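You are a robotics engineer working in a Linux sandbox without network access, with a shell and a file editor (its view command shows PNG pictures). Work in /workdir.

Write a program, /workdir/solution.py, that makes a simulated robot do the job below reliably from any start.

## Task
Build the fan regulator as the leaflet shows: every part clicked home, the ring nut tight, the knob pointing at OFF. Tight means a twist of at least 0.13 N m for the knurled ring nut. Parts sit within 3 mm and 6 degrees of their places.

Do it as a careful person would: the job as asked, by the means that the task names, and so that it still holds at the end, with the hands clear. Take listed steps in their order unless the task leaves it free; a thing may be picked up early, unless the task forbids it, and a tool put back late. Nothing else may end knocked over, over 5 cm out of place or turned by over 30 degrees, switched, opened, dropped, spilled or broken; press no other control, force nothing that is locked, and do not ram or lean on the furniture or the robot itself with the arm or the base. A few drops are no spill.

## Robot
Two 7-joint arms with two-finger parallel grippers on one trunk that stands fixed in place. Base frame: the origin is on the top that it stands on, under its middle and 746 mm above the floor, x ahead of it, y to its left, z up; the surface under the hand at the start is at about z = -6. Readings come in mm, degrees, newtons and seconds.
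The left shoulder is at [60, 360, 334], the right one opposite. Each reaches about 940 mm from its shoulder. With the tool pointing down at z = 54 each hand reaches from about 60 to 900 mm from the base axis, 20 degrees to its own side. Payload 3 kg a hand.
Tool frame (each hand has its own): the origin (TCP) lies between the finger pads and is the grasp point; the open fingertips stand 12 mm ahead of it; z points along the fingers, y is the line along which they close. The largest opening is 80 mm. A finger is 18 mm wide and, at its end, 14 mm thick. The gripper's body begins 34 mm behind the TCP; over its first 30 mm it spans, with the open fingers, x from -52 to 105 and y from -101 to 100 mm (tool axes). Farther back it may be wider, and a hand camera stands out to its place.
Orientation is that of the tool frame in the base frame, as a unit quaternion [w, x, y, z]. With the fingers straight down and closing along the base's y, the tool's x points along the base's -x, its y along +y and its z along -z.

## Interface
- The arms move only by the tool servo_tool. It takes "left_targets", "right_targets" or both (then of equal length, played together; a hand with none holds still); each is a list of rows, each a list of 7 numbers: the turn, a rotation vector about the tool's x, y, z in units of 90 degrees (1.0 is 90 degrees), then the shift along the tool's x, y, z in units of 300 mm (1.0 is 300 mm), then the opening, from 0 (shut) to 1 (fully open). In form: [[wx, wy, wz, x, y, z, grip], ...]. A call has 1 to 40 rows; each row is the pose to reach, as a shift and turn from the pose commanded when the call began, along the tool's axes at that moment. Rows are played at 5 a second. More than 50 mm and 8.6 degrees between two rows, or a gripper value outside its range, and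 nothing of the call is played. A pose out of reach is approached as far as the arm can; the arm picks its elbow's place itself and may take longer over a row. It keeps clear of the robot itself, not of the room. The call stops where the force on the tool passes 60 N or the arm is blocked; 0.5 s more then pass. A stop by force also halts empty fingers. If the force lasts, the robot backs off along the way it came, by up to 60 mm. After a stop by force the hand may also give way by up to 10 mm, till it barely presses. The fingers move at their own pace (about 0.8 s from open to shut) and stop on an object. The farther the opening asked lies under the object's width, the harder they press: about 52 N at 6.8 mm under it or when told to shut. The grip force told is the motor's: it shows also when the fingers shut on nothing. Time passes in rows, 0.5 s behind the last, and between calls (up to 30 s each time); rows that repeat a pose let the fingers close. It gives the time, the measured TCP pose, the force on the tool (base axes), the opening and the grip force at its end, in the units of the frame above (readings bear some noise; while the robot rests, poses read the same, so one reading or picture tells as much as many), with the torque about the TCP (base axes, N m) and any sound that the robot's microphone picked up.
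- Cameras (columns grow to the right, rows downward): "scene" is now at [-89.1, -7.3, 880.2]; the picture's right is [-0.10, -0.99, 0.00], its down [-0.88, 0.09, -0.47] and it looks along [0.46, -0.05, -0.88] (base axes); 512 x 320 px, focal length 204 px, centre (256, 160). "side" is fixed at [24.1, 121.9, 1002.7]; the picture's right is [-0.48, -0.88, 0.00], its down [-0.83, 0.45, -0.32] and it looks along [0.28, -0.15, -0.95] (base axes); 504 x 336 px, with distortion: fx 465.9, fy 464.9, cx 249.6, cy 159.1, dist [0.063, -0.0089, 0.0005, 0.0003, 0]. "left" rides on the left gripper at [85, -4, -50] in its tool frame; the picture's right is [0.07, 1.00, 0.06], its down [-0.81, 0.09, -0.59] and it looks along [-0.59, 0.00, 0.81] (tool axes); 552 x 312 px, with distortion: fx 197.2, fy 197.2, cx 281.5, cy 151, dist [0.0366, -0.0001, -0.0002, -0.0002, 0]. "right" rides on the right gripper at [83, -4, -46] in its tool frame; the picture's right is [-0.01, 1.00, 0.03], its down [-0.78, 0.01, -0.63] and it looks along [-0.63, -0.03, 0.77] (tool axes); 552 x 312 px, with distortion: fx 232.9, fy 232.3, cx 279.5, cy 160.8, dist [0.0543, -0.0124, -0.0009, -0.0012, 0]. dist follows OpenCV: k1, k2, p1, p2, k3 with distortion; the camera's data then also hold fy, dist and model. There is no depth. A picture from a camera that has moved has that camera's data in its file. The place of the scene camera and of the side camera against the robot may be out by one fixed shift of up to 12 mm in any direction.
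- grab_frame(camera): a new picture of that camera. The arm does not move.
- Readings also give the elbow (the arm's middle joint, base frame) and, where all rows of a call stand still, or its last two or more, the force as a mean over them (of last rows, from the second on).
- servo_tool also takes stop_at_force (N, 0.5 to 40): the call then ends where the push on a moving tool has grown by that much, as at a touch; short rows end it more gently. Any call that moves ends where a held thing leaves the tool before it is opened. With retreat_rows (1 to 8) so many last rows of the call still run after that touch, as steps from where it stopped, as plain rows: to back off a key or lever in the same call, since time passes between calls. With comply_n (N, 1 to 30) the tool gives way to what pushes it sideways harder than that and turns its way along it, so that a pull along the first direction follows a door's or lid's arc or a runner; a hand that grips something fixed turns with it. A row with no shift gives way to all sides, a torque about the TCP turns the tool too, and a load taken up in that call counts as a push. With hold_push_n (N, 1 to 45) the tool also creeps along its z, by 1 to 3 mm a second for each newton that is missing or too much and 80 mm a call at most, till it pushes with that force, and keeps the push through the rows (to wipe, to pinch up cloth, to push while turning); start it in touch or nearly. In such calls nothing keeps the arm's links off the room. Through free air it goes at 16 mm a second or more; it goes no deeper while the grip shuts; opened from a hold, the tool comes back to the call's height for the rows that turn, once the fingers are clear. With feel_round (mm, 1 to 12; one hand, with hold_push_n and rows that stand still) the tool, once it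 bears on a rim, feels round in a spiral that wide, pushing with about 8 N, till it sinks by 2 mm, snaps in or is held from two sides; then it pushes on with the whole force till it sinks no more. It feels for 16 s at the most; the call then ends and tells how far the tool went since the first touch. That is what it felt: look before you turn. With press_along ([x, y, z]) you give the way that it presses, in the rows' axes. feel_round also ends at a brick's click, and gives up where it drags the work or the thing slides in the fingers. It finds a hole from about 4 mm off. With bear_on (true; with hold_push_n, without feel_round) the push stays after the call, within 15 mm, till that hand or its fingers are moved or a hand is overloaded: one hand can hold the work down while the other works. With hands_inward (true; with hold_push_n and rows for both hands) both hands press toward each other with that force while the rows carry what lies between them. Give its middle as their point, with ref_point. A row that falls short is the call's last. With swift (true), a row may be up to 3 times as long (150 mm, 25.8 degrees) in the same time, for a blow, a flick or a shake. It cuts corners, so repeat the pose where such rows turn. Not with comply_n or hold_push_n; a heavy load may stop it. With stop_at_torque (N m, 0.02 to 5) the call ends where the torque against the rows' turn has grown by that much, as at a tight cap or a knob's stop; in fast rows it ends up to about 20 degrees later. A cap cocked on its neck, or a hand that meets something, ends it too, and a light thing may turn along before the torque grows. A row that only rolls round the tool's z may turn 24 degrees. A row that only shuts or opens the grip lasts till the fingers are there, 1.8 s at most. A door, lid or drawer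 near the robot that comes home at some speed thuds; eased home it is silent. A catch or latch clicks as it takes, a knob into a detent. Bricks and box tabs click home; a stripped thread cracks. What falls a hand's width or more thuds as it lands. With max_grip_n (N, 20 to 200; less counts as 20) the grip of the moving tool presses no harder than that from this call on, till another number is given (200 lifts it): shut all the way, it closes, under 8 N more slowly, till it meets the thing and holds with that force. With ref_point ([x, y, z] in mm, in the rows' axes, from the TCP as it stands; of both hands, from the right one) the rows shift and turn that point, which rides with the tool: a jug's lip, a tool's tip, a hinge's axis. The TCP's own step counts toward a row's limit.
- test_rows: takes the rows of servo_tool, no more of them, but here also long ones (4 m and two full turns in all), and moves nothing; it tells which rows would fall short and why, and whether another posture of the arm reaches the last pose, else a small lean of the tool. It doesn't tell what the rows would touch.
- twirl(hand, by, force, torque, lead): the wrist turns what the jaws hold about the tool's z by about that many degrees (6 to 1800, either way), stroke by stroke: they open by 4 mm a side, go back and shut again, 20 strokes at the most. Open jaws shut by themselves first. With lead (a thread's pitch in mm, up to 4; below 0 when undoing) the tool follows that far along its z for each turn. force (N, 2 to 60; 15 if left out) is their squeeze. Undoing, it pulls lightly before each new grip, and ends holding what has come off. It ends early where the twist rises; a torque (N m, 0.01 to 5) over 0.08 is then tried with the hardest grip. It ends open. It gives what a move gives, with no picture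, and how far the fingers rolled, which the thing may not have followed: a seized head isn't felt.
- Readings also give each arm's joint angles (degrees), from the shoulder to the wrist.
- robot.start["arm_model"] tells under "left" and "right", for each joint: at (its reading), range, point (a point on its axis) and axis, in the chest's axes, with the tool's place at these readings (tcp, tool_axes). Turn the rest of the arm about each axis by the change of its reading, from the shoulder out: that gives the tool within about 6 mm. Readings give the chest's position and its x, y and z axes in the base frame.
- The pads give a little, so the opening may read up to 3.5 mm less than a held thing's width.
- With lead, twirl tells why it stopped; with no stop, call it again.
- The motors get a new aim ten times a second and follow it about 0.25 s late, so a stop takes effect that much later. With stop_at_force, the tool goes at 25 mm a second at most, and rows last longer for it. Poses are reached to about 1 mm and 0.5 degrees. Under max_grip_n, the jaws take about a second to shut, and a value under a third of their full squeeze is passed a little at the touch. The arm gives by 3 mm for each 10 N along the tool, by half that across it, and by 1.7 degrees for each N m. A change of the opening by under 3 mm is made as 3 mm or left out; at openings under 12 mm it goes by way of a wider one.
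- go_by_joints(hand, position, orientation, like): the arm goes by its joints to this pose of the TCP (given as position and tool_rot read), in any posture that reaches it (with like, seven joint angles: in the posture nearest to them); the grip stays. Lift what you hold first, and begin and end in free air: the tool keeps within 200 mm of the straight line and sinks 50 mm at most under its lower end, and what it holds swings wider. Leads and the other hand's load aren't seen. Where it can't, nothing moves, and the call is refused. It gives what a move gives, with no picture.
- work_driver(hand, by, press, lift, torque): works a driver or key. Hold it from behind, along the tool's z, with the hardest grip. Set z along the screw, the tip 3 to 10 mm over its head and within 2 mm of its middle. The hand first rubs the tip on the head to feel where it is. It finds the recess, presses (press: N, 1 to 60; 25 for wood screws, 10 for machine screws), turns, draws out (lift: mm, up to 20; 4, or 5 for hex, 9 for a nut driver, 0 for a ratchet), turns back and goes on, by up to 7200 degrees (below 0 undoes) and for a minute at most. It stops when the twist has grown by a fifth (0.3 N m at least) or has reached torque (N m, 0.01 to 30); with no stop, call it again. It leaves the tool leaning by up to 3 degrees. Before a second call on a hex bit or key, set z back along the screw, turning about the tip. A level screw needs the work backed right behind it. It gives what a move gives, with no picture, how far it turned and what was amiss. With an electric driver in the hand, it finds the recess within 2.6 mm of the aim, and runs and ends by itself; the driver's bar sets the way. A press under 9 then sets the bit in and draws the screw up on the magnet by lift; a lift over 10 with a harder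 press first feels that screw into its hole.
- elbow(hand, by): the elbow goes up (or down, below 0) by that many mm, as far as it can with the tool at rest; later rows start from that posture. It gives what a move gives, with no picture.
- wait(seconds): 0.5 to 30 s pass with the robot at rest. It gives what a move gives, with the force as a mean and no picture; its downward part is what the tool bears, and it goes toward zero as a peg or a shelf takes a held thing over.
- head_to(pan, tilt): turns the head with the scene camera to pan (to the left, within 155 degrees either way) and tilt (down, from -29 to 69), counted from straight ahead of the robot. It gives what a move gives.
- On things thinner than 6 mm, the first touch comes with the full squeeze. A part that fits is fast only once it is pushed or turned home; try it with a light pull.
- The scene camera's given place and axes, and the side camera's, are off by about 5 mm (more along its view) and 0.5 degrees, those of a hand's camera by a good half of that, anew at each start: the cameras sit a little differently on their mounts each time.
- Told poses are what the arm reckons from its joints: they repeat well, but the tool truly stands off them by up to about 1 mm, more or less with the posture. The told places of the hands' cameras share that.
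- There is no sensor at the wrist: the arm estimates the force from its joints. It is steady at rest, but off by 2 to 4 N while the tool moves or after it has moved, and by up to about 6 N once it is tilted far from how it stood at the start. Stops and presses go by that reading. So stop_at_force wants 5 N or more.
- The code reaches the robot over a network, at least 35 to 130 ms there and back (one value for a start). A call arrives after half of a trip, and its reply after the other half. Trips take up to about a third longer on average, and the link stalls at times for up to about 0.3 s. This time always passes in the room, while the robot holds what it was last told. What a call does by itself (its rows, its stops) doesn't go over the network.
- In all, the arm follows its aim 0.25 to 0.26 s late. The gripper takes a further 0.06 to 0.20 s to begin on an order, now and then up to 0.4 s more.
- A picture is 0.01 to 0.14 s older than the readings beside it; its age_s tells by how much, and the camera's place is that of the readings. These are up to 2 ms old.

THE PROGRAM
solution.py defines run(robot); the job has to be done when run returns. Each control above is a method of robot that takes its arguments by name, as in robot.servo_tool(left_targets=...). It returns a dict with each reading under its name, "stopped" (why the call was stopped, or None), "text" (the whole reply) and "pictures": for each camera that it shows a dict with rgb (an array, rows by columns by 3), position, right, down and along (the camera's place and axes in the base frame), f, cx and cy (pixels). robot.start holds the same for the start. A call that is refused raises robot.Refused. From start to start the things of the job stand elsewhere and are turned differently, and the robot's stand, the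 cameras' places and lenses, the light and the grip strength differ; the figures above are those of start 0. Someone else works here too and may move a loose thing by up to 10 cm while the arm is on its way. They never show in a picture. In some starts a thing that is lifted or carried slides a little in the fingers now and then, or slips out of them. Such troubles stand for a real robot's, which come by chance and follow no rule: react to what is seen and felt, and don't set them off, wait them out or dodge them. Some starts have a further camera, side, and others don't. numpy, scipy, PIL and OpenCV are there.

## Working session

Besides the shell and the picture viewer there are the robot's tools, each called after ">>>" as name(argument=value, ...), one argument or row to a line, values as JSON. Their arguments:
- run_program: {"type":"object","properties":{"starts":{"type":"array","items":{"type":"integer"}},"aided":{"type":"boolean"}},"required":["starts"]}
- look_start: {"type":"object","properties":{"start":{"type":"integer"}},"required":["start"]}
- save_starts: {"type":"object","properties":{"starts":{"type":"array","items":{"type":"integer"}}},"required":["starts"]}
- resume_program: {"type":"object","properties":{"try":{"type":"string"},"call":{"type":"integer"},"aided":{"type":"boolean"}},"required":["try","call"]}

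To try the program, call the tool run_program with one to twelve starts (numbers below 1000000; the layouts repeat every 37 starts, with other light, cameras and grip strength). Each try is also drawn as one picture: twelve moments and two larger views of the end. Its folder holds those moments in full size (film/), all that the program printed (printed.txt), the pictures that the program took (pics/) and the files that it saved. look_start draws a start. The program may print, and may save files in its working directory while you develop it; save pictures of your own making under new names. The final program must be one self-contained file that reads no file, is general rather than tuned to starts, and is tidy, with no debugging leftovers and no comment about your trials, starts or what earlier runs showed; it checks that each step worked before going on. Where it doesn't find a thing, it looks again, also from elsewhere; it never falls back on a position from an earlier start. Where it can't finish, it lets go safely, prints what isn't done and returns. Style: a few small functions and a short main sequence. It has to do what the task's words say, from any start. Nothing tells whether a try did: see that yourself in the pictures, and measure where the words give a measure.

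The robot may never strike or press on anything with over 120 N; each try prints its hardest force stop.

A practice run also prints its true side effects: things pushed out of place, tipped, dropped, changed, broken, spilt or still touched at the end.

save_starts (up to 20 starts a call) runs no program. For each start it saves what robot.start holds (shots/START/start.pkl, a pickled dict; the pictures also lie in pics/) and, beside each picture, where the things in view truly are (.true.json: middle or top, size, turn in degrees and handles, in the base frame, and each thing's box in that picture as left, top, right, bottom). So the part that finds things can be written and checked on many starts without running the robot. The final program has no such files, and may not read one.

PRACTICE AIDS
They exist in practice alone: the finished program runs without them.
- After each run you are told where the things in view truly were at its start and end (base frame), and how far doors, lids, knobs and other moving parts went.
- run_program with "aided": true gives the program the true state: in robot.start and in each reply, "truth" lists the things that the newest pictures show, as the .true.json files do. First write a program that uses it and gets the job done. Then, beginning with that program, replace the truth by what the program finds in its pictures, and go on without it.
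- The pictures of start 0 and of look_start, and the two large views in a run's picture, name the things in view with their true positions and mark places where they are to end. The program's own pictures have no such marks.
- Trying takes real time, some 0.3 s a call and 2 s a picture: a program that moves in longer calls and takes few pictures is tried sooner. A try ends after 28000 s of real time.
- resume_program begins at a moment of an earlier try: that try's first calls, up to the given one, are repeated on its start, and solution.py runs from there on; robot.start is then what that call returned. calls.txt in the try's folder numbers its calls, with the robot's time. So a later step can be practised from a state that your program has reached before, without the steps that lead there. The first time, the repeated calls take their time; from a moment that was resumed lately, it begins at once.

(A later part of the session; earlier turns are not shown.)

```bash
cd /workdir/dev && wc -l *.py | head -40 && cat e_see.py
```

```text
   298 a_core.py
   229 b_fit.py
    32 c1.py
    12 c10.py
    19 c11.py
    20 c12.py
    12 c13.py
    17 c2.py
    13 c3.py
    10 c4.py
    14 c5.py
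    10 c6.py
    41 c7.py
    15 c8.py
    30 c9.py
    95 c_kit.py
    14 cases.py
    24 d1.py
   138 d_move.py
    13 data.py
    45 dbg.py
   295 e1.py
    33 e2.py
   109 e3.py
    29 e4.py
    35 e5.py
    87 e53.py
    10 e54.py
    20 e55.py
    32 e56.py
    84 e57.py
    12 e58.py
    15 e59.py
    13 e60.py
     6 e61.py
    28 e62.py
     6 e63.py
    34 e64.py
   244 e_see.py
     4 ed.py


# ---------------------------------------------------------------- finding things by colour

def tones(view):
    """Per pixel: red against green, yellow against blue, and lightness, all as logarithms."""
    logs = np.log(cv2.GaussianBlur(view.rgb, (0, 0), 0.8) + 10)
    return logs @ np.array([[1, -1, 0], [0.5, 0.5, -1], [1 / 3] * 3], np.float32).T


def has_colour(tone, colour):
    hue, spread, palest, deepest, darkest, lightest = colour
    depth = np.hypot(tone[..., 0], tone[..., 1])
    return ((abs(wrap(bearing(tone.T).T - hue)) <= spread) & (depth >= palest) & (depth < deepest)
            & (tone[..., 2] > darkest) & (tone[..., 2] < lightest))


def strangeness(tone, usual):
    """How many standard deviations each pixel is from most of the usual ones."""
    middle, spread = np.median(usual, 0), np.diag([0.03, 0.05, 0.3]) ** 2
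    for _ in range(3):
        off = usual - middle
        off = off[np.sum(off @ inv(spread) * off, 1) < 9]
        spread = off.T @ off / (len(off) + 1) + np.diag([0.012, 0.018, 0.15]) ** 2
    return norm((tone - middle) @ np.linalg.cholesky(inv(spread)).astype(np.float32), axis=-1)


class Sight:
    """A view, with how much each pixel stands out from the mat or the table behind it."""

    def __init__(self, view, nest, clutter):
        self.view, self.tone, self.maps = view, tones(view), {}
        size, eye = view.rgb.shape[1::-1], view.camera[:3, 3]
        pixels = np.stack(np.meshgrid(*[np.arange(1, n, 3) for n in size]), -1)
        top, ground = (view.on_plane(pixels, nest.outer(depth * Z)[2]) for depth in (-0.2, -12))

        def region(flags):
            return cv2.resize(flags.reshape(pixels.shape[:2]).astype(np.uint8), size)

        mat, slab = nest.like(MAT).distance(top) < 0, nest.like(MAT).hides(eye, ground, 0)
        busy = np.any([thing.hides(eye, ground, 3) for thing in clutter], 0)
        hand = np.any([finger.hides(eye, ground) for finger in fingers(view.tool, view.width)], 0)
        self.seen, self.standout = 1 - region(hand), 1 - 0.3 * region(busy).astype(np.float32)
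        level = np.median(self.tone[::4, ::4, 2])
        for surface in (mat, slab & ~mat, ~slab):
            area = region(surface & ~busy & ~hand)
            usual = self.tone[area > 0]
            if len(usual) > 300:
                near = cv2.dilate(area, np.ones((7, 7))) > 0
                odd = strangeness(self.tone[near], usual[::len(usual) // 3000 + 1])
                self.standout[near] = np.clip((odd - 2.5) / 2, 0, self.standout[near])
        self.standout = cv2.dilate(cv2.erode(self.standout, np.ones((5, 5))), np.ones((3, 3)))
        self.tone[..., 2] -= level

    def evidence(self, colour, points):
        """From 1 where the picture shows a thing of this colour at a point to -1 where not; 0 where it can't tell."""
        if colour not in self.maps:
            votes = (2 * has_colour(self.tone, colour) * self.standout - 1) * self.seen
            if colour is BRASS:
                votes[(votes < 0) & has_colour(self.tone, GLARE) & (self.standout > 0.9)] = 0
            self.maps[colour] = np.pad(votes[1:-1, 1:-1], 1).astype(np.float32)
        return sample(self.maps[colour], self.view.project(points))


CELL = 3.0
GROUND = np.stack(np.meshgrid(np.arange(30, 620, CELL), np.arange(-600, 680, CELL), [0]), -1)[:, :, 0]


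def coolness(views, points):
    """How much bluer than wood the points look in the views; zero where they aren't seen."""
    total, count = 0, 0.1
    for view in views:
        seen = in_sight(view, points.reshape(-1, 3)).reshape(points.shape[:-1])
        total, count = total + seen * sample(0.3 - tones(view)[..., :2].sum(-1), view.project(points)), count + seen
    return total / count


def find_mat(views):
    """The mat, as the bluest rectangle of its size in the views, and how well its edges fit."""
    ground, options = cv2.blur(coolness(views, GROUND), (11, 11)), []
    for yaw in range(-120, -59, 2):
        corners = apply(turn(yaw * Z), 0.96 * MAT.corners[0][:4])[:, :2] / CELL + 125
        rectangle = cv2.fillConvexPoly(np.zeros((251, 251)), np.round(corners).astype(np.int32), 1)
        score = cv2.filter2D(ground, -1, rectangle, borderType=cv2.BORDER_CONSTANT)
        options.append((score.max(), shift(GROUND.reshape(-1, 3)[score.argmax()]) @ turn(yaw * Z)))
    return fit(Thing(MAT, best(options), 0.96), views, [20, 20, 20, 0, 0, 3, 0.05], (16, 8, 4, 4, 3))


def find_leaflet(views, nest):
    """The leaflet, as the sheet that leans behind the mat, and how well its edges fit."""
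    guesses = [Thing(LEAFLET, nest.frame(x, 162, -7) @ turn(LEAFLET_LEAN * X)) for x in range(-160, 161, 4)]
    feet = np.array([guess.outer(np.mgrid[-210:211:4, 8:40:4, :1].T.reshape(-1, 3)) for guess in guesses])
    return fit(guesses[coolness(views, feet).sum(1).argmax()], views, [10, 10, 0, 0, 0, 4], (12, 6, 3, 2))


def likely_places(part, sights, bench):
    """Scores and places of the patches that have the part's colour and size."""
    places = GROUND + (cv2.dilate(bench.floor(GROUND), np.ones((3, 3)))[..., None] + 0.8 * part.size.min()) * Z
    votes = np.array([sight.evidence(part.colours[0], places) for sight in sights])
    shown = np.maximum(votes, 0).sum(0) / (np.sum(votes != 0, 0) + 0.3)
    radius = np.sqrt(np.prod(np.sort(part.size)[1:]) / np.pi) / CELL
    score = cv2.GaussianBlur(shown, (0, 0), 0.6 * radius) - cv2.GaussianBlur(shown, (0, 0), 1.5 * radius)
    peaks = (score == cv2.dilate(score, np.ones((9, 9)))) & (score > 0.12)
    return zip(score[peaks], places[peaks])


CUBE = np.vstack([np.roll([[side, a, b] for a in np.linspace(-5, 5, 6) / 6 for b in np.linspace(-5, 5, 6) / 6], k, 1)
                  for side in (1, -1) for k in range(3)])


def patches(part):
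    """For each coloured solid of the part: its colour, points over its surface, and their areas as vectors."""
    for colour, corners, (normals, offsets) in zip(part.colours, part.shape.corners, part.shape.hulls):
        middle, half = corners.mean(0), np.ptp(corners, axis=0) / 2
        planes = normals / (offsets - normals @ middle)[:, None]
        depths = CUBE * half @ planes.T
        reach = 1 / depths.max(1, keepdims=True)
        yield colour, middle + CUBE * half * reach, planes[depths.argmax(1)] * reach ** 3 * half.prod() / 9


def covered(part, sights, bench, turns, places):
    """Rests the part at these turns and places; tells the areas of its colour that it then covers, less all others."""
    def outer(points):
        return places[:, None] + (points - part.middle) * bench.nest.scale @ turns.transpose(0, 2, 1)

    edges = part.shape.edges[:, :3]
    rim = outer(np.vstack([*part.shape.corners, edges[::len(edges) // (50 if part.small else 150)]]))
    places[:, 2] += (bench.floor(rim) - rim[..., 2]).max(1)
    total = 0
    for (colour, points, areas), sight in itertools.product(patches(part), sights):
        facing = np.maximum((unit(sight.view.camera[:3, 3] - places)[:, None] @ turns)[:, 0] @ areas.T, 0)
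        total += np.sum(facing * sight.evidence(colour, outer(points)), 1)
    return total


def likely_poses(part, sights, bench, place, flat, random):
    """Different poses near the place that match the part's colour best, lying flat or leaning anyhow."""
    tips = [0, 90 * X, 90 * Y][:(2 if part.round else 3) if part.small else 1]
    turns = np.array([(turn(yaw * Z) @ turn(tip + (not flat) * random.normal(0, 25 if part.small else 5, 3)))[:3, :3]
                      for tip in tips for yaw in range(0, 360, 40)])
    seeds, places = np.arange(len(turns)), np.tile(place, (len(turns), 1))
    for stride in 0.75 ** np.arange(10):
        steps = stride * random.normal(size=(len(seeds), 9, 6)) * (np.arange(9) > 0)[:, None]
        spins = Rotation.from_rotvec(steps[..., 3:].reshape(-1, 3) * [not flat, not flat, 1] * 0.3).as_matrix()
        turns = spins @ np.repeat(turns, 9, 0)
        places = (places[:, None] + steps[..., :3] * (3 + part.size.max() / 8)).reshape(-1, 3)
        scores = covered(part, sights, bench, turns, places)
        winners = 9 * seeds + scores.reshape(-1, 9).argmax(1)
        turns, places, scores = turns[winners], places[winners], scores[winners]
    things = []
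    for seed in np.argsort(-scores):
        pose = shift(places[seed])
        pose[:3, :3] = turns[seed]
        thing = Thing(part.shape, pose @ shift(-part.middle * bench.nest.scale), bench.nest.scale)
        if scores[seed] > 0.75 * scores.max() and all(other.distance(thing.corners()).max() > 2 for other in things):
            thing.score = scores[seed]  # DEBUG
            things.append(thing)
    return things[:4]


MARK = np.array(list(itertools.product([1], np.linspace(-1, 1, 9), np.linspace(-1, 1, 15))))


def the_right_way_round(part, thing, views, others):
    """The part turned so that its marks lie where the pictures show them, or else where none can see them."""
    if not len(part.marks):
        return thing
    poses, score = thing.pose @ np.diag([thing.scale] * 3 + [1]) @ part.turns, 0
    for mark, view in itertools.product(part.marks, views):
        points = (MARK @ mark) @ poses[:, :3, :3].transpose(0, 2, 1) + poses[:, None, :3, 3]
        middles, normals = points.mean(1), unit(poses[:, :3, :3] @ np.cross(*mark[1:]))
        facing = np.sum(unit(view.camera[:3, 3] - middles) * normals, 1) * in_sight(view, middles, others)
        colours = sample(view.rgb, view.project(points)) + 10
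        plain = np.median(colours, 1, keepdims=True)
        contrast = np.average(norm(colours - plain, axis=2) / norm(plain, axis=2), 1, np.exp(-4 * MARK[:, 1] ** 2))
        score += np.clip(facing - 0.2, 0, 0.4) * (contrast - 0.1)
    the_right_way_round.debug = score  # DEBUG
    pose = poses[score.argmax()]
    pose[:3, :3] /= thing.scale
    return thing.at(pose)


def levelled(part, thing):
    """The part lying flat on its nearest face, and how far it had to tip for that."""
    axes = thing.pose[:3, 2 if part.round else 0:3].T
    tip, middle = swing(best((axis[2], axis) for axis in [*axes, *-axes]), Z), thing.outer(part.middle)
    return thing.at(shift(middle) @ turn(tip) @ shift(-middle) @ thing.pose), norm(tip)


def refined(part, thing, views, others):
    """The part fitted to its edges from a near guess, and how well it fits; lying flat counts for a little."""
    for reaches in ((4, 3, 2), (2, 2)):
        thing = the_right_way_round(part, thing, views, others)
        thing, quality = fit(thing, views, [3, 3, 1, 8, 8, 10], reaches, others)
    flat, tip = levelled(part, thing)
    flat, flat_quality = fit(flat, views, [2, 2, 1, 0, 0, 5], (3, 2, 1.5), others) if tip < 12 else (None, -1)
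    return (flat, flat_quality) if flat_quality > quality - (0.15 if tip < 6.5 else 0.06) else (thing, quality - 0.06)


def measure(part, sights, bench, place, rounds=4):
    """The part as it lies near the place, and how well it fits there."""
    sights = [sight for sight in sights if in_sight(sight.view, np.array([place]))[0]]
    views, random, options = [sight.view for sight in sights], np.random.default_rng(0), [(None, 0)]
    seat = bench.seated(part)
    for count in range(rounds * bool(sights)):
        guesses = likely_poses(part, sights, bench, place, count == 0, random)
        if count == 0 and norm((place - seat.position)[:2]) < 20:
            guesses += [seat.at(seat.frame(height * Z)) for height in (1, 5, 9)]
        options += [refined(part, guess, views, bench.screens(part)) for guess in guesses]
        if max(quality for _, quality in options) > 0.75 - 0.1 * count:
            break
    measure.debug = options  # DEBUG
    return max(options, key=lambda option: option[1])


def agreement(part, thing, sights, others=()):
    """From 1 where the pictures show the part's colour all over it to -1 where they show none of it."""
    _, points, _ = next(patches(part))
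    points = thing.outer(0.8 * points + 0.2 * part.middle)
    votes = [sight.evidence(part.colours[0], points) * in_sight(sight.view, points, others) for sight in sights]
    return np.sum(votes) / max(np.count_nonzero(votes), len(points) / 2)


def plausibility(part, place, bench):
    """One for a place on or beside the mat; less far from it, over another thing, or where a close look failed."""
    beyond = bench.nest.like(MAT).distance(place) - 75
    others = bench.lying(part) + ([] if part in bench.handled else bench.built())
    over = any(thing.hides(place + 99 * Z, np.array([place - 99 * Z]))[0] for thing in others)
    doubts = sum(doubted is part and norm(place - there) < 20 for doubted, there in bench.doubts)
    return np.exp(-max(beyond, 0) / 50) * 0.3 ** over * 0.5 ** doubts


def search(part, sights, bench):
    """The likeliest of the things that look like the part in the pictures, or None."""
    places = [(score * plausibility(part, place, bench), place) for score, place in likely_places(part, sights, bench)]
    options = [(0.02, None)]
    for _, place in sorted(places, key=lambda pair: -pair[0])[:4]:
        thing, quality = measure(part, sights, bench, place, rounds=2)
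        if thing:
            on_edge = part is NUT and abs(thing.pose[2, 2]) < 0.7
            options.append((quality * (agreement(part, thing, sights, bench.screens(part)) + 0.2)
                            * plausibility(part, thing.outer(part.middle), bench) * 0.4 ** on_edge, thing))
    search.debug = options  # DEBUG
    return best(options)
```

```bash
cd /workdir/dev && cat c_kit.py
```

```text
# ---------------------------------------------------------------- the kit
# Sizes are nominal; the kit's true scale is measured. The nest's frame has its origin on the
# mat under the base's middle, x along the base to the robot's right and y toward the leaflet.

class Part:
    """A part of the kit.

    The seat is its place in the nest's frame, and free is how much of its foot the fingers
    must leave free there. Its outline looks the same after each of the turns; its marks
    (middle, half breadth, half length) then tell which way round it is.
    """

    def __init__(self, name, colours, shape, seat, free, turns=(), marks=(), lead=12):
        self.name, self.colours, self.shape, self.free, self.lead = name, colours, shape, free, lead
        self.seat, self.marks = np.array(seat, float), np.array(marks)
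        self.round = len(shape.corners[0]) == 48
        self.size = np.ptp(shape.corners[0], axis=0)
        self.small = self.size.max() < 40
        self.middle = self.size[2] / 2 * Z
        self.in_pocket = self.small and not self.round
        self.ways_round = spins(2 if self.in_pocket else 1)
        self.turns = np.array([shift(self.middle) @ pose @ shift(-self.middle) for pose in turns])


def spins(count):
    return [turn(360 * k / count * Z) for k in range(count)]


def block(name, colour, size, x, marks=None):
    """A block for a pocket of the board. Unless it has other marks, labels lie near its top."""
    width, depth, height = size
    labels = [((side * width / 2, 0, height - 5), 3.2 * Z, -6 * side * Y) for side in (1, -1)]
    return Part(name, [colour], Shape([(outline(width, depth), 0, height)], spacing=1.2),
                (x, 0, 14), 7.5, FLIPS, marks or labels)


FLIPS = [np.eye(4), turn(180 * X)]

# A colour: hue and how far off it may be, least and most saturation, least and most lightness.
ANY = (-9, 9)
GREEN, BLUE = (170, 40, 0.2, 9, *ANY), (245, 30, 0.33, 9, *ANY)
YELLOW, BRASS = (80, 17, 0.5, 9, -0.6, 9), (77, 15, 0.45, 9, *ANY)
RED, BROWN, MAROON = (25, 29, 0.4, 9, *ANY), (42, 25, 0.22, 1.2, -9, 0.4), (15, 30, 0.12, 0.9, -9, 0.4)
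WHITE, BLACK, GLARE = (0, 180, 0, 0.42, -0.1, 9), (0, 180, 0, 0.28, -9, 0.2), (0, 180, 0, 0.8, 0.35, 9)

POCKETS = [(-45, 10, 22), (-27, 12, 27), (0, 26, 30), (24, 8, 18), (36.5, 9, 32), (50, 10, 20)]
BOARD = Part("circuit board", [GREEN], Shape(
    [(outline(116, 48, 2), 0, 6)],
    [(outline(w + 0.3, d + 0.3, x=x), 6) for x, w, d in POCKETS] + [(circle(4, x, 19), 6) for x in (-50, 50)],
    spacing=2), (0, 0, 12), 0.6, spins(2), [((x, 19, 6), 3 * Y, -4 * X) for x in (-50, 50)])
SWITCH = Part("rotary switch", [BROWN, BRASS], Shape(
    [(outline(26, 30), 0, 18), (circle(9), 18, 37), (circle(6), 37, 51)]), (0, 0, 14), 7.5)
LARGE = block("large capacitor", YELLOW, (11.6, 26.6, 19), -27)
MEDIUM = block("medium capacitor", BLUE, (9.6, 21.6, 17), -45)
SMALL = block("small capacitor", RED, (7.6, 17.6, 15), 24)
RESISTOR = block("ceramic resistor", WHITE, (9, 32, 16), 36.5)
TERMINAL = block("terminal block", GREEN, (10, 20, 15), 50, [(15.3 * Z, 3.2 * X, 7 * Y)])
COVER = Part("cover", [WHITE], Shape(
    [(outline(128, 58, 4), 0, 30), (circle(3.5, -20, -20), 30, 33)], [(circle(10.5), 30)],
    spacing=2), (0, 0, 8.3), 16, spins(2), [((-20, -20, 31), 5 * X, 4 * Y)], lead=33)
DIAL = Part("dial plate", [MAROON], Shape(
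    [(outline(54, 54, 5), 0, 4)], [(circle(10), 4), (circle(4, -20, -20), 4)]),
    (0, 0, 38.6), 0.5, spins(4), [((0, 20.5, 4), 4 * Y, -7 * X), ((-20, -20, 4), 3 * X, 3 * Y)], lead=32)
NUT = Part("ring nut", [BRASS], Shape([(circle(23.6), 0, 7)], [(circle(10), 6.8)], spacing=1.2),
           (0, 0, 43), 1.2, lead=28)
KNOB = Part("knob", [BLACK], Shape([(circle(30), 0, 18, 0.94)], [(outline(2.4, 11.6, y=7.1), 18.2)]),
            (0, 0, 52.7), 2, [flip @ spin for flip in FLIPS for spin in spins(48)],
            [((0, 7.2, 18.2), 3.6 * X, 4 * Y)], lead=17)
PARTS = [BOARD, SWITCH, SMALL, MEDIUM, LARGE, TERMINAL, RESISTOR, COVER, DIAL, NUT, KNOB]

SIDES = list(itertools.product((1, -1), (1, -1)))
NEST = Shape([(outline(128, 58, 4), 0, 8), (outline(120.5, 51.5, 2), 8, 12)]
             + [(circle(3.5, x, 19), 12, 19.3) for x in (-50, 50)]
             + [(outline(32, 9.6, y=35.1 * v), 0, 6.2) for v in (1, -1)]
             + [(outline(9.6, 14.6, x=70.2 * u), 0, 6.2) for u in (1, -1)]
             + [(outline(9.6, 24.5, x=70.2 * u, y=27.65 * v), 0, 6.2) for u, v in SIDES]
             + [(outline(24.6, 9.6, x=62.7 * u, y=35.1 * v), 0, 6.2) for u, v in SIDES], spacing=2.5)
MAT = Shape([(outline(700, 250, y=-10), -12, 0)], spacing=8)
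RESTS = Shape([(outline(8, 56, x=x, y=40), 0, 12) for x in (-245, -185)]
              + [(outline(30, 30, x=285, y=52), 0, 12)], spacing=500)
TABLE = Shape([(outline(4000, 4000), -500, -12)], spacing=500)
HEADROOM = Shape([(outline(4000, 4000), -500, 45)], spacing=500)
WALLS = Shape([(outline(400, 4000, x=x), 0, 2000) for x in (-920, 920)] + [(outline(4000, 400, y=610), 0, 2000)],
              spacing=500)
LEAFLET = Shape([(outline(420, 297, y=148.5), -3, 0)], spacing=8)
LEAFLET_ROOM = Shape([(outline(430, 320, y=148.5), -160, 3)], spacing=500)
LEAFLET_LEAN = 60.0

# The robot's trunk and the room that it keeps round its arms' feet, in the base frame; and their flat plates.
STAND = Shape([(circle(120), -20, 20), (circle(80), 0, 900)]
              + [(circle(178, 60, 360 * v), 0, 450) for v in (1, -1)]
              + [(circle(198, 60, 360 * v), 40, 85) for v in (1, -1)], spacing=500)
PLATES = Shape([(outline(259, 190, x=29.5, y=355 * v), -20, 0) for v in (1, -1)], spacing=500)
```

```bash
cd /workdir/dev && cat g_bench.py
```

```text
# ---------------------------------------------------------------- the bench

class Bench:
    """What is known of the things on the table. One arm works at a time, by its own measure of the nest."""

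    def __init__(self, robot):
        self.sounds = []  # What was heard since work on the present part began.
        self.arms = [Arm(robot, side, self.sounds) for side in ("right", "left")]
        self.active, self.leaflet, self.stand = self.arms[0], None, Thing(STAND, np.eye(4))
        self.nests, self.middles = {}, {}  # For each arm: where the base is, and where it was at first.
        self.loose, self.handled, self.fitted, self.walls = {}, set(), [], []
        self.survey_offsets = itertools.cycle(np.array([(0, 0, 0), (25, 60, 25), (10, -60, 50)]))
        self.tried, self.out_of_reach = [], []  # Moves made with the present part, and that an arm couldn't follow.
        self.doubts = []  # Parts and places where a close look didn't find them.

    @property
    def nest(self):
        return self.nests[self.active]

    @property
    def clicked(self):
        return self.sounds.count("snap") > self.sounds.count("pop")

    def seated(self, part):
        return Thing(part.shape, self.nest.frame(part.seat), self.nest.scale)

    def built(self):
        return [self.nest] + [self.seated(part) for part in self.fitted]

    def lying(self, without=None):
        return [thing for part, thing in self.loose.items() if part is not without]

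    def screens(self, part=None):
        """The things that may hide a part."""
        return [self.nest.like(MAT), *self.built(), *self.lying(part)]

    def standing(self, without=None):
        """Everything that stands on the table or the mat."""
        return [self.nest.like(RESTS), self.stand, self.leaflet.like(LEAFLET_ROOM), *self.lying(without), *self.built()]

    def obstacles(self, without=None):
        return [self.nest.like(TABLE), self.nest.like(MAT), *self.walls, *self.standing(without)]

    def floor(self, points):
        """The height of the table, the mat or what is built on it, under each point."""
        heights = height_map(self.nest, tuple(self.fitted))
        cells = np.clip(np.round(self.nest.inner(points)[..., :2] + 600).astype(int), 0, 1199)
        return self.nest.position[2] + self.nest.scale * heights[cells[..., 1], cells[..., 0]]

    def ceiling(self, point):
        """The height above which the hand and its load pass over everything near the point."""
        near = [thing for thing in self.built() + self.lying() if norm((thing.position - point)[:2]) < 65]
        return max(thing.corners()[:, 2].max() for thing in [self.nest.like(HEADROOM), *near]) + 11

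    def above(self, arm, pose):
        """Whence the hand comes down to the pose: from straight above, but aslant close to an arm's foot."""
        out = min(((pose[:3, 3] - other.shoulder) * [1, 1, 0] for other in self.arms), key=norm)
        up = self.ceiling(pose[:3, 3]) - swept_points(arm, pose)[:, 2].min()
        return shift(up * Z + max(150 - norm(out), 0) * unit(out)) @ pose

    def airspace(self):
        return [self.nest.like(HEADROOM), *self.obstacles()] if self.leaflet else []

    def use(self, arm):
        if arm is not self.active or abs(arm.joints[2]) > 60:
            park(self, self.active)
        self.active = arm

    def go(self, arm, pose, onward=()):
        self.use(arm)
        return travel(self, arm, pose, onward)

    def go_above(self, arm, pose, opening):
        """Takes the hand to above the pose, if it can go down to it from there."""
        arm.opening = opening
        return self.go(arm, self.above(arm, pose), [pose])

    def sights(self, views):
        clutter = [self.leaflet, self.stand, self.stand.like(PLATES), *self.built()]
        return [Sight(view, self.nests[view.arm], clutter) for view in views]


@functools.lru_cache(maxsize=1)
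def height_map(nest, fitted):
    """Heights over the nest's frame, a cell to the millimetre."""
    solids = [MAT.corners[0] * [0.997, 0.992, 1], *RESTS.corners, *NEST.corners]
    solids += [part.shape.corners[0] + part.seat for part in fitted]
    heights = np.full((1200, 1200), -12.0)
    for corners in sorted(solids, key=lambda corners: corners[-1, 2]):
        cv2.fillConvexPoly(heights, np.round(corners[:len(corners) // 2, :2] + 600).astype(np.int32), corners[-1, 2])
    return heights


def survey(bench):
    """Pictures of the whole table from both hands; each survey takes them from other places."""
    views, offset = [], next(bench.survey_offsets)
    for arm in sorted(bench.arms, key=lambda arm: arm is not bench.active):
        arm.opening = 80
        for x, y, tilt in [(390, 370, 20), (285, 370, 42), (245, 120, 35), (390, 120, 20)]:
            if bench.go(arm, hand_pose(offset + [x, 40 + y * arm.sign, 290], 0, tilt) @ shift(-arm.mount[:3, 3])):
                views.append(arm.look())
    if not views:
        raise Failed("no hand got to look at the table")
    return views


def calibrate(bench, arm, views):
    """Measures the nest, the kit's scale and how the arm's camera truly sits on its hand."""
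    bench.use(arm)
    nest, views = bench.nest, [view for view in views if view.arm is arm]
    for side in (1, -1):
        for yaw in (60, -90):
            heading = bearing(nest.position - arm.shoulder) + side * arm.sign * yaw
            if bench.go(arm, hand_pose(nest.position, heading, 35) @ shift(-88 * Z)):
                views.append(arm.look())
        views += look_around(bench, [arm], nest.outer(12 * Z), 4)
        arm.mount = arm.told_mount
        found, quality = fit(nest, views, [5, 5, 5, 0, 0, 2, 0.03, 5, 3, 5, 0.4, 0.4, 0.4], (16, 8, 5, 3, 2, 1.5, 1.5))
        log("calibrated", arm.side, len(views), "q%.2f" % quality, found.position, round(found.scale, 3), arm.mount[:3, 3] - arm.told_mount[:3, 3], TRUTH and brief(TRUTH.get("regulator base")))  # DEBUG
        if quality > 0.42:
            bench.nests[arm], bench.middles[arm] = found, found.position
            return
    raise Failed("the regulator's base was not found")


def measure_bench(bench, views):
    """Finds the mat and the leaflet in the views, then measures the nest from close by."""
    mat, mat_quality = find_mat(views)
    leaflet, leaflet_quality = find_leaflet(views, mat.like(NEST))
    log("mat q%.2f" % mat_quality, mat.position, "leaflet q%.2f" % leaflet_quality, leaflet.outer([0, 193, 0]), TRUTH and brief(TRUTH.get("fan regulator leaflet")))  # DEBUG
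    if min(mat_quality, leaflet_quality) < 0.2:
        raise Failed("the kit's mat and leaflet were not found")
    bench.nests, bench.leaflet = dict.fromkeys(bench.arms, mat.like(NEST)), leaflet
    bench.walls = [Thing(WALLS, mat.pose)]
    for arm in sorted(bench.arms, key=lambda arm: arm is not bench.active):
        calibrate(bench, arm, views)
    bench.leaflet, _ = find_leaflet(views, bench.nest)
    log("leaflet", bench.leaflet.outer([0, 193, 0]))  # DEBUG


def take_stock(bench, views):
    """Notes roughly where each loose part lies, the large ones first so that they aren't taken for small ones."""
    sights, bench.loose = bench.sights(views), {}
    for part in sorted(set(PARTS) - set(bench.fitted), key=lambda part: -part.size.prod()):
        thing = search(part, sights, bench)
        if thing:
            bench.loose[part] = thing
        log(" stock", part.name, [round(float(o[0]), 2) for o in search.debug[1:]], versus(part, thing))  # DEBUG


def find_kit(bench):
    """Finds the nest and the parts round it, looking again from elsewhere if need be."""
    for _ in range(4):
        try:
            views = survey(bench)
            measure_bench(bench, views)
            return take_stock(bench, views)
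        except Failed as failure:
            print(f"Looking again: {failure}.")
    raise Failed("the kit was not found")
```

```bash
cd /workdir/dev && cat h_work.py
```

```text
# ---------------------------------------------------------------- picking up and setting down

def recognise(bench, part, views, place):
    """Measures the part near the place and notes it there if it fits well enough; tells whether it does."""
    sights = bench.sights(views)
    thing, quality = measure(part, sights, bench, place)
    log(" locate", [s.view.arm.side[0] + str(s.view.index) for s in sights][::2], "q%.2f a%.2f" % (quality, agreement(part, thing, sights, bench.screens(part)) if thing else 0), versus(part, thing))  # DEBUG
    least = max(0.36 - 0.04 * sum(doubted is part for doubted, _ in bench.doubts), 0.2)
    least += np.clip(bench.nest.like(MAT).distance(place) - 90, 0, 30) / 120
    if part is TERMINAL and bench.nest.distance(place) < 20:  # It has the board's colour.
        least = 0.5
    if quality < least or agreement(part, thing, sights, bench.screens(part)) < -0.2:
        return False
    if part is NUT and thing.pose[2, 2] < 0:
        thing = thing.at(thing.frame(2 * part.middle) @ FLIPS[1])
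    rim = thing.outer(part.shape.edges[:, :3])
    gap = (rim[:, 2] - bench.floor(rim)).min()
    bench.loose[part] = thing.at(shift(-gap * Z) @ thing.pose) if abs(gap) < 2.5 else thing
    return True


def locate(bench, part):
    """Measures the part from close by, if it can with the arm that is likely to take it."""
    place, rough = bench.loose[part].outer(part.middle), best_move(bench, part, easy_grasps)
    bench.use(rough.arm if rough else bench.active)
    if not recognise(bench, part, look_around(bench, bench.arms, place), place):
        bench.doubts.append((part, place))
        raise Failed(f"the {part.name} is not where it seemed to be")


def look_again(bench, part):
    """Looks for a part that was lost: in its seat if it may have dropped there, then all over the table."""
    seat = bench.seated(part).outer(part.middle)
    views = look_around(bench, [bench.active], seat)
    follow_nest(bench, views)
    if not (part in bench.handled and recognise(bench, part, views, seat)):
        take_stock(bench, views + survey(bench))
    if part not in bench.loose:
        raise Failed(f"the {part.name} is not in sight")


def lower(arm, pose, tolerance):
    """Moves straight to the pose and stops at a touch, which may come early by the tolerance."""
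    if not arm.move(pose, 8, stop_at_force=8) and arm.is_at(pose, 4, 4):
        arm.settle(pose)
    if not arm.is_at(pose, tolerance, 4):
        log("   lower stopped", arm.position - pose[:3, 3], arm.force, arm.reply["stopped"], arm.look().index)  # DEBUG
        raise Failed("the hand met something on its way down")


def rise(bench, arm):
    """Lifts the hand clear of everything near it; tells what stopped it, if anything did."""
    return arm.move(raised(bench.above(arm, arm.pose), arm.position[2]), 15)


def check_grip(arm, grasp):
    if not -4.5 < arm.width - grasp.width < (2 if grasp.final else 12):
        raise Failed(f"the hand holds {arm.width:.0f} mm instead of {grasp.width:.0f} mm")


def reach_for(bench, part):
    """Brings a hand over the part for the best move that its arm can follow; gives that move, or None."""
    bench.out_of_reach.clear()
    for _ in range(15):
        move = best_move(bench, part, easy_grasps) or best_move(bench, part, awkward_grasps)
        if not move or bench.go_above(move.arm, move.grasp.pose, move.grasp.opening):
            return move
        bench.out_of_reach.append(move)
    return None


def drag(bench, part):
    """Draws a part that the jaws can't get round into the open."""
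    for _, arm, pose, way in sorted(drags(bench, part), key=lambda option: -option[0])[:15]:
        if bench.go_above(arm, pose, 0):
            lower(arm, shift(5 * Z) @ pose, 6)
            arm.move(shift(-15 * Z) @ pose, 2.5, stop_at_force=6)
            log(" DRAG", arm.side, way, arm.position - pose[:3, 3], arm.force, arm.look().index)  # DEBUG
            arm.move(shift(-1.5 * Z) @ arm.pose)
            arm.move(shift(way) @ arm.pose, 5, stop_at_force=20)
            log("  dragged", arm.position - pose[:3, 3], arm.force, arm.look().index, brief(tru(part)))  # DEBUG
            bench.loose[part] = bench.loose[part].at(shift(way) @ bench.loose[part].pose)
            rise(bench, arm)
            return
    raise Failed(f"no way to take the {part.name} was found")


def pick_up(bench, part, arm, grasp):
    lower(arm, grasp.pose, 3)
    arm.set_opening(0)
    bench.handled.add(part)
    held = inv(arm.pose) @ grasp.pose @ grasp.held
    arm.load = bench.loose[part].at(placed(grasp.held, [held[0, 3], grasp.held[1, 3], held[2, 3]]))
    log(" picked", arm.side, "tilt %.0f->%.0f cost %.1f" % (angle_between(arm.pose[:3, 2], -Z), grasp.tilt, grasp.cost), "FINAL" * int(grasp.final), "w %.1f/%.1f" % (arm.width, grasp.width), "t%d" % arm.reply["t"], "call", arm.robot.n)  # DEBUG
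    check_grip(arm, grasp)


def let_go(bench, arm):
    arm.set_opening(arm.width + 9)
    arm.load = None
    rise(bench, arm)


def carry(bench, arm, poses):
    """Lifts the load and takes it to above the first of the hand's poses that it can reach; gives that pose."""
    if rise(bench, arm):
        raise Failed("the part did not come up with the hand")
    for pose in itertools.islice(poses, 12):
        if bench.go_above(arm, pose, arm.opening):
            return pose
    raise Failed("the part can't be carried there")


def put_down(bench, part, arm, poses):
    """Sets the held part down with the hand at one of these poses; again and more firmly if it clings to a pad."""
    pose, load = carry(bench, arm, poses), arm.load
    for depth in (0, 3, 3, 3):
        lower(arm, shift(-depth * Z) @ pose, 14)
        bench.loose[part] = load.at(arm.pose @ load.pose)
        if norm(arm.position - pose[:3, 3]) > 1 or arm.width < 3 or depth: log("  put down", "CLINGS" * bool(depth), arm.position - pose[:3, 3], arm.force, arm.width)  # DEBUG
        let_go(bench, arm)
        arm.set_opening(0)
        if arm.width < 3:
            break
    arm.set_opening(80)


def stage(bench, part, move):
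    """Sets the held part down in the open, turned as the move has it."""
    targets = itertools.chain([move.target], (pose for _, pose in set_downs(bench, part, move.grasp, move.arm)))
    put_down(bench, part, move.arm, (target @ inv(move.arm.load.pose) for target in targets))


def recover(bench, part, move):
    """Empties the hand after a mishap: the part goes back where it lay, or else down where it is."""
    arm = bench.active
    try:
        arm.set_opening(arm.opening)
        if arm.load and arm.width > 3 and not bench.clicked and not arm.is_at(move.grasp.pose, 5, 181):
            put_down(bench, part, arm, [move.grasp.pose])
    except Failed:
        arm.move(shift((bench.floor(arm.position) - arm.position[2]) * Z) @ arm.pose, 8, stop_at_force=8)
    if arm.load:
        let_go(bench, arm)
    rise(bench, arm)


# ---------------------------------------------------------------- seating

# Where a part is offered, from the middle of its seat outward, till it goes in.
OFFERS = np.vstack([np.zeros((2, 2)), circle(2.2)[[0, 6, 2, 8, 4, 10]], np.zeros(2), circle(4.4)])


def refit(thing, views, slack, others=()):
    """The thing fitted where it should be, or farther off if it fits clearly better there; and how well."""
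    near, far = (fit(thing, views, slack, (*first, 3, 2, 1.5, 1.5), others) for first in [(), (14, 7)])
    refit.debug = "q%.2f/%.2f" % (near[1], far[1])  # DEBUG
    return far if far[1] > near[1] + 0.1 else near


def follow_load(arm, part, view):
    """Measures how far the part has slid down in the fingers."""
    in_hand = copy.copy(view)
    in_hand.tool = np.eye(4)
    slack = [0.3, 0.1, 3, 0.3, 3, 4] if part is KNOB else [0.1, 0.1, 3, 0.2, 0.3, 0.2]
    load, quality = refit(arm.load, [in_hand], slack)
    log("  load", view.index, refit.debug, load.outer(part.middle) - arm.load.outer(part.middle), rotvec_of(load.pose @ inv(arm.load.pose)).round(1), versus(part, load.at(view.tool @ load.pose)))  # DEBUG
    if quality < 0.3:
        raise Failed(f"the {part.name} has slipped")
    if not (part.in_pocket and are_near(load.pose, arm.load.pose, 1.9, 5)):  # Less is felt better than seen.
        arm.load = load


def follow_nest(bench, views, least=0.0):
    """Corrects the nest's place by the largest part on it, if that has moved by at least so much."""
    if not views:
        return
    hosts = [bench.seated(part) for part in (COVER, BOARD) if part in bench.fitted] + [bench.nest]
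    host, load = hosts[0], bench.active.load
    others = [thing for thing in bench.built() if thing.corners()[:, 2].max() > host.corners()[:, 2].max()]
    others += [load.at(views[0].tool @ load.pose)] if load else []
    found, quality = refit(host, views, [3, 3, 1, 0, 0, 1], others)
    found = placed(found.pose, [*found.position[:2], host.position[2]])
    log("  host", len(views), refit.debug, (found[:2, 3] - host.position[:2]).round(1), rotvec_of(found @ inv(host.pose))[2:].round(1))  # DEBUG
    if quality > (0.45 if len(views) > 1 else 0.6) and not are_near(found, host.pose, least, least):
        bench.nests = {arm: nest.at(found @ inv(host.pose) @ nest.pose) for arm, nest in bench.nests.items()}


def insert(bench, part, move):
    """Lowers the part into its seat, or the nut to just over its thread.

    Where the part lands on the rim, it is lifted and offered a little aside.
    """
    def hand(*offset):
        return bench.nest.pose @ shift(*offset) @ seat @ inv(arm.load.pose)

    arm, seat, height, rim = move.arm, inv(bench.nest.pose) @ move.target, part.lead, 3.8
    carry(bench, arm, [hand(0, 0, 0)])
    check_grip(arm, move.grasp)
    view = arm.look()
    follow_load(arm, part, view)
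    follow_nest(bench, [view], least=1.5)
    for x, y in OFFERS:
        lower(arm, hand(x, y, height), 4)
        arm.move(hand(x, y, 13.5 if part is NUT else -8), 2.5, stop_at_force=6)
        check_grip(arm, move.grasp)
        height = arm.position[2] - hand(0, 0, 0)[2, 3]
        log("  touch", (inv(bench.nest.pose) @ arm.pose @ arm.load.pose - seat)[:3, 3].round(1), arm.force, *bench.sounds, arm.look().index, versus(part, bench.seated(part)))  # DEBUG
        if bench.clicked or height < (16.5 if part is NUT else rim - 1.5):
            return
        arm.move(shift(3 * Z) @ arm.pose)
        if height < 13:  # Higher up it has met a neighbour.
            rim = np.clip(height, rim, 7)
        height += 2.5
    raise Failed(f"the {part.name} does not go into its seat")


def press(bench, part):
    """Pushes down till the part clicks or the push is firm, then eases off. The arm gives 0.3 mm a newton."""
    arm, firm = bench.active, 20 if part is DIAL else 54
    trace = []  # DEBUG
    for _ in range(16):
        step = min(0.3 * (firm + 4 - arm.force[2]), 2.5)
        if bench.clicked or arm.force[2] > firm or arm.move(shift(-step * Z) @ arm.pose, 1.5):
            break
        trace.append("%.1f/%.0f" % (arm.position[2], arm.force[2]))  # DEBUG
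    for _ in range(4):
        if arm.force[2] > 7:
            arm.move(shift(0.3 * (arm.force[2] - 3) * Z) @ arm.pose, 2)
    log("  press", *trace[:1], *trace[-2:], *arm.sounds or ["NO CLICK"])  # DEBUG


def press_with_fingertips(bench, part):
    """Presses on the part's top: on the switch's shaft with one finger, on the board and the cover from beside it."""
    arm, top = bench.active, bench.seated(part).outer([0, 5, part.shape.high[2]] if part is SWITCH else 2 * part.middle)
    arm.opening = 0 if part.small else 34
    log("  FINGERTIPS", part.name)  # DEBUG
    poses = [hand_pose(top, bearing(bench.nest.pose[:3, 0]) + yaw) for yaw in (0, 180)]
    pose = carry(bench, arm, sorted(poses, key=arm.strain))
    lower(arm, shift(20 * Z) @ pose, 3)
    arm.move(pose, 2.5, stop_at_force=6)
    press(bench, part)
    rise(bench, arm)


def mend(bench):
    """After something was heard to pop loose, presses on each fitted part that can still be reached."""
    hidden = {COVER: set(PARTS[:PARTS.index(COVER)]) - {SWITCH}, DIAL: {COVER}, NUT: {NUT}, KNOB: {SWITCH}}
    missing = bench.sounds.count("pop") - bench.sounds.count("snap") + (bench.fitted[-1] not in (DIAL, NUT))
    for part in bench.fitted:
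        if not any(part in hidden.get(other, ()) for other in bench.fitted):
            bench.sounds.clear()
            press_with_fingertips(bench, part)
            missing -= bench.clicked
    if missing > 0:
        print("A part popped loose and was not heard to click home again.")


def wind_back(arm, pose):
    """Opens the jaws and turns them round the nut to the pose, clear of the dial."""
    arm.set_opening(NUT.size[0] + 8)
    start = raised(arm.pose, pose[2, 3] + 2)
    arm.play([start, *arm.sweep(start, placed(pose, start[:3, 3]))])
    arm.raise_elbow()
    lower(arm, pose, 5)


def holds_twist(arm, pose, lead):
    """Twists the nut with about twice the torque asked for; tells whether it withstands that."""
    wind_back(arm, pose)
    reply = arm.call("twirl", hand=arm.side, by=80, force=30, torque=0.25, lead=lead)
    log("  twirl", reply.get("fingers rolled"), (reply["stopped"] or "")[-30:], arm.position - pose[:3, 3], arm.force, arm.joints[2], *arm.sounds, arm.look().index, brief(tru(NUT)))  # DEBUG
    if "come off" in str(reply["stopped"]):
        arm.sounds.append("pop")
    return "torque asked for" in str(reply["stopped"])


def screw_on(bench, arm):
    """Lets the nut settle on its thread, runs it down and tightens it; tells whether it is tight.

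    So as not to pull the switch out, the hand grips lightly, bears down and turns about the middle of the base's play.
    """
    def hand(roll, height):
        return hand_pose([*axis[:2], max(height, lowest)], bearing(axis - arm.shoulder) - 45 * arm.sign - roll)

    play = bench.middles[arm] - bench.nest.position
    axis = bench.nest.position + np.clip(play, -1.5, 1.5) * (norm(play[:2]) < 2.8)
    lowest = (bench.seated(NUT).pose @ inv(arm.load.pose))[2, 3] + 0.8
    height, lead = min(arm.position[2], lowest + 8), 1.5 * arm.load.scale
    wind_back(arm, hand(-15, height))
    arm.set_opening(0, most_squeeze=20)  # A grip across the others draws the base to the hand's axis.
    for _ in range(20):
        wind_back(arm, hand(-105, height))
        arm.set_opening(0, most_squeeze=20)
        height -= lead * 210 / 360
        arm.play([shift(-1.5 * Z) @ pose for pose in [arm.pose, *arm.sweep(arm.pose, hand(105, height))]])
        log("  stroke", (arm.reply["stopped"] or "")[:70], arm.position - hand(0, height)[:3, 3], arm.force, arm.width, arm.joints[::2], *arm.sounds, arm.look().index, brief(tru(NUT)))  # DEBUG
        if height < lowest and all(holds_twist(arm, hand(0, lowest), lead) for _ in range(2)):
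            return True
    return False


def inspect(bench, part):
    """Measures the nest and the part on it from several sides; gives the part's pose against its seat."""
    views = look_around(bench, [bench.active], bench.seated(part).outer(2 * part.middle))
    if not views:
        raise Failed(f"the {part.name} can't be seen")
    if part not in (BOARD, COVER):
        follow_nest(bench, views)
    found, quality = refit(bench.loose[part], views, [1, 1, 3, 2, 2, 5], bench.built())
    if part is KNOB:
        found, quality = refined(part, found, views, bench.built())
    log("  inspect", views[0].index, refit.debug, (found.position - bench.seated(part).position).round(1), rotvec_of(inv(bench.nest.pose) @ found.pose).round(1), *bench.sounds, versus(part, found))  # DEBUG
    bench.loose[part] = found
    return views, quality


def sits_right(bench, part):
    """Whether the part was measured in its seat and pointing the right way."""
    off = inv(bench.seated(part).pose) @ bench.loose[part].pose
    yaw = 0 if part is NUT else min(abs(bearing((off @ spin)[:3, 0])) for spin in part.ways_round)
    return norm(off[:3, 3]) < 2.5 and angle_between(off[:3, 2], Z) < 3.5 and yaw < 3


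def confirm(bench, part, fast):
    """Looks whether the part is in its seat, presses it home if it isn't fast yet, and notes it as fitted."""
    views, quality = inspect(bench, part)
    seated = quality > 0.3 and sits_right(bench, part) or bench.clicked and part not in (DIAL, NUT, KNOB)
    if seated and not fast and part is not NUT:
        press_with_fingertips(bench, part)
        fast = "snap" in bench.sounds
    if seated and fast:
        del bench.loose[part]
        bench.fitted.append(part)
        if part in (BOARD, COVER):
            follow_nest(bench, views)
        if "pop" in bench.sounds:
            mend(bench)
    log("  FITTED" if part in bench.fitted else "  NOT FITTED", "seated" if seated else "UNSEATED")  # DEBUG


def mount(bench, part, move):
    """Seats the held part and makes it fast. A nut or knob that is on the shaft already is only turned."""
    arm = move.arm
    if part.round and norm(bench.nest.inner(bench.loose[part].position)[:2]) < 3:
        arm.play(arm.sweep(arm.pose, placed(move.target @ inv(arm.load.pose), arm.position)))
    else:
        insert(bench, part, move)
    if part is NUT:
        fast = screw_on(bench, arm)
    else:
        press(bench, part)
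        fast = bench.clicked or part is DIAL
    bench.loose[part] = bench.seated(part)
    let_go(bench, arm)
    confirm(bench, part, fast)


# ---------------------------------------------------------------- the job

STEPS = 20  # How often a part may be taken up, to stand it up, to seat it or after a mishap.


def advance(bench, part):
    """Finds the part and takes it one step nearer to its seat."""
    move, lost = None, part not in bench.loose
    try:
        if lost:
            look_again(bench, part)
        locate(bench, part)
        if lost and part not in (DIAL, NUT) and sits_right(bench, part):
            confirm(bench, part, bench.clicked)
        elif move := reach_for(bench, part):
            bench.tried.append(move)
            pick_up(bench, part, move.arm, move.grasp)
            (mount if move.grasp.final else stage)(bench, part, move)
        else:
            drag(bench, part)
    except Failed as failure:
        print(f"Looking again: {failure}.")
        log(" FAILED", failure, "t%d" % bench.active.reply["t"], "call", bench.active.robot.n, *bench.sounds)  # DEBUG
        recover(bench, part, move)
        bench.loose.pop(part, None)


def build(bench):
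    for arm in bench.arms:
        lifted = raised(arm.pose, 320)
        arm.play(through(arm.pose, [lifted, shift(min(540 - lifted[0, 3], 0) * X) @ lifted]))
        park(bench, arm)
    find_kit(bench)
    for part in PARTS:
        TAG[0] = part.name; log(part.name, "t%d" % bench.active.reply["t"], "call", bench.active.robot.n)  # DEBUG
        bench.sounds.clear()
        bench.tried.clear()
        for _ in range(STEPS):
            if part not in bench.fitted:
                advance(bench, part)
        if part not in bench.fitted and KEEP_GOING: log("GAVE UP", part.name); continue  # DEBUG
        if part not in bench.fitted:
            raise Failed(f"the {part.name} could not be fitted")


def run(robot):
    bench = Bench(robot)
    try:
        build(bench)
    except Failed as failure:
        print(f"Stopped: {failure}. Not fitted:", ", ".join(part.name for part in PARTS if part not in bench.fitted))
    with contextlib.suppress(Failed):
        park(bench, bench.active)
```

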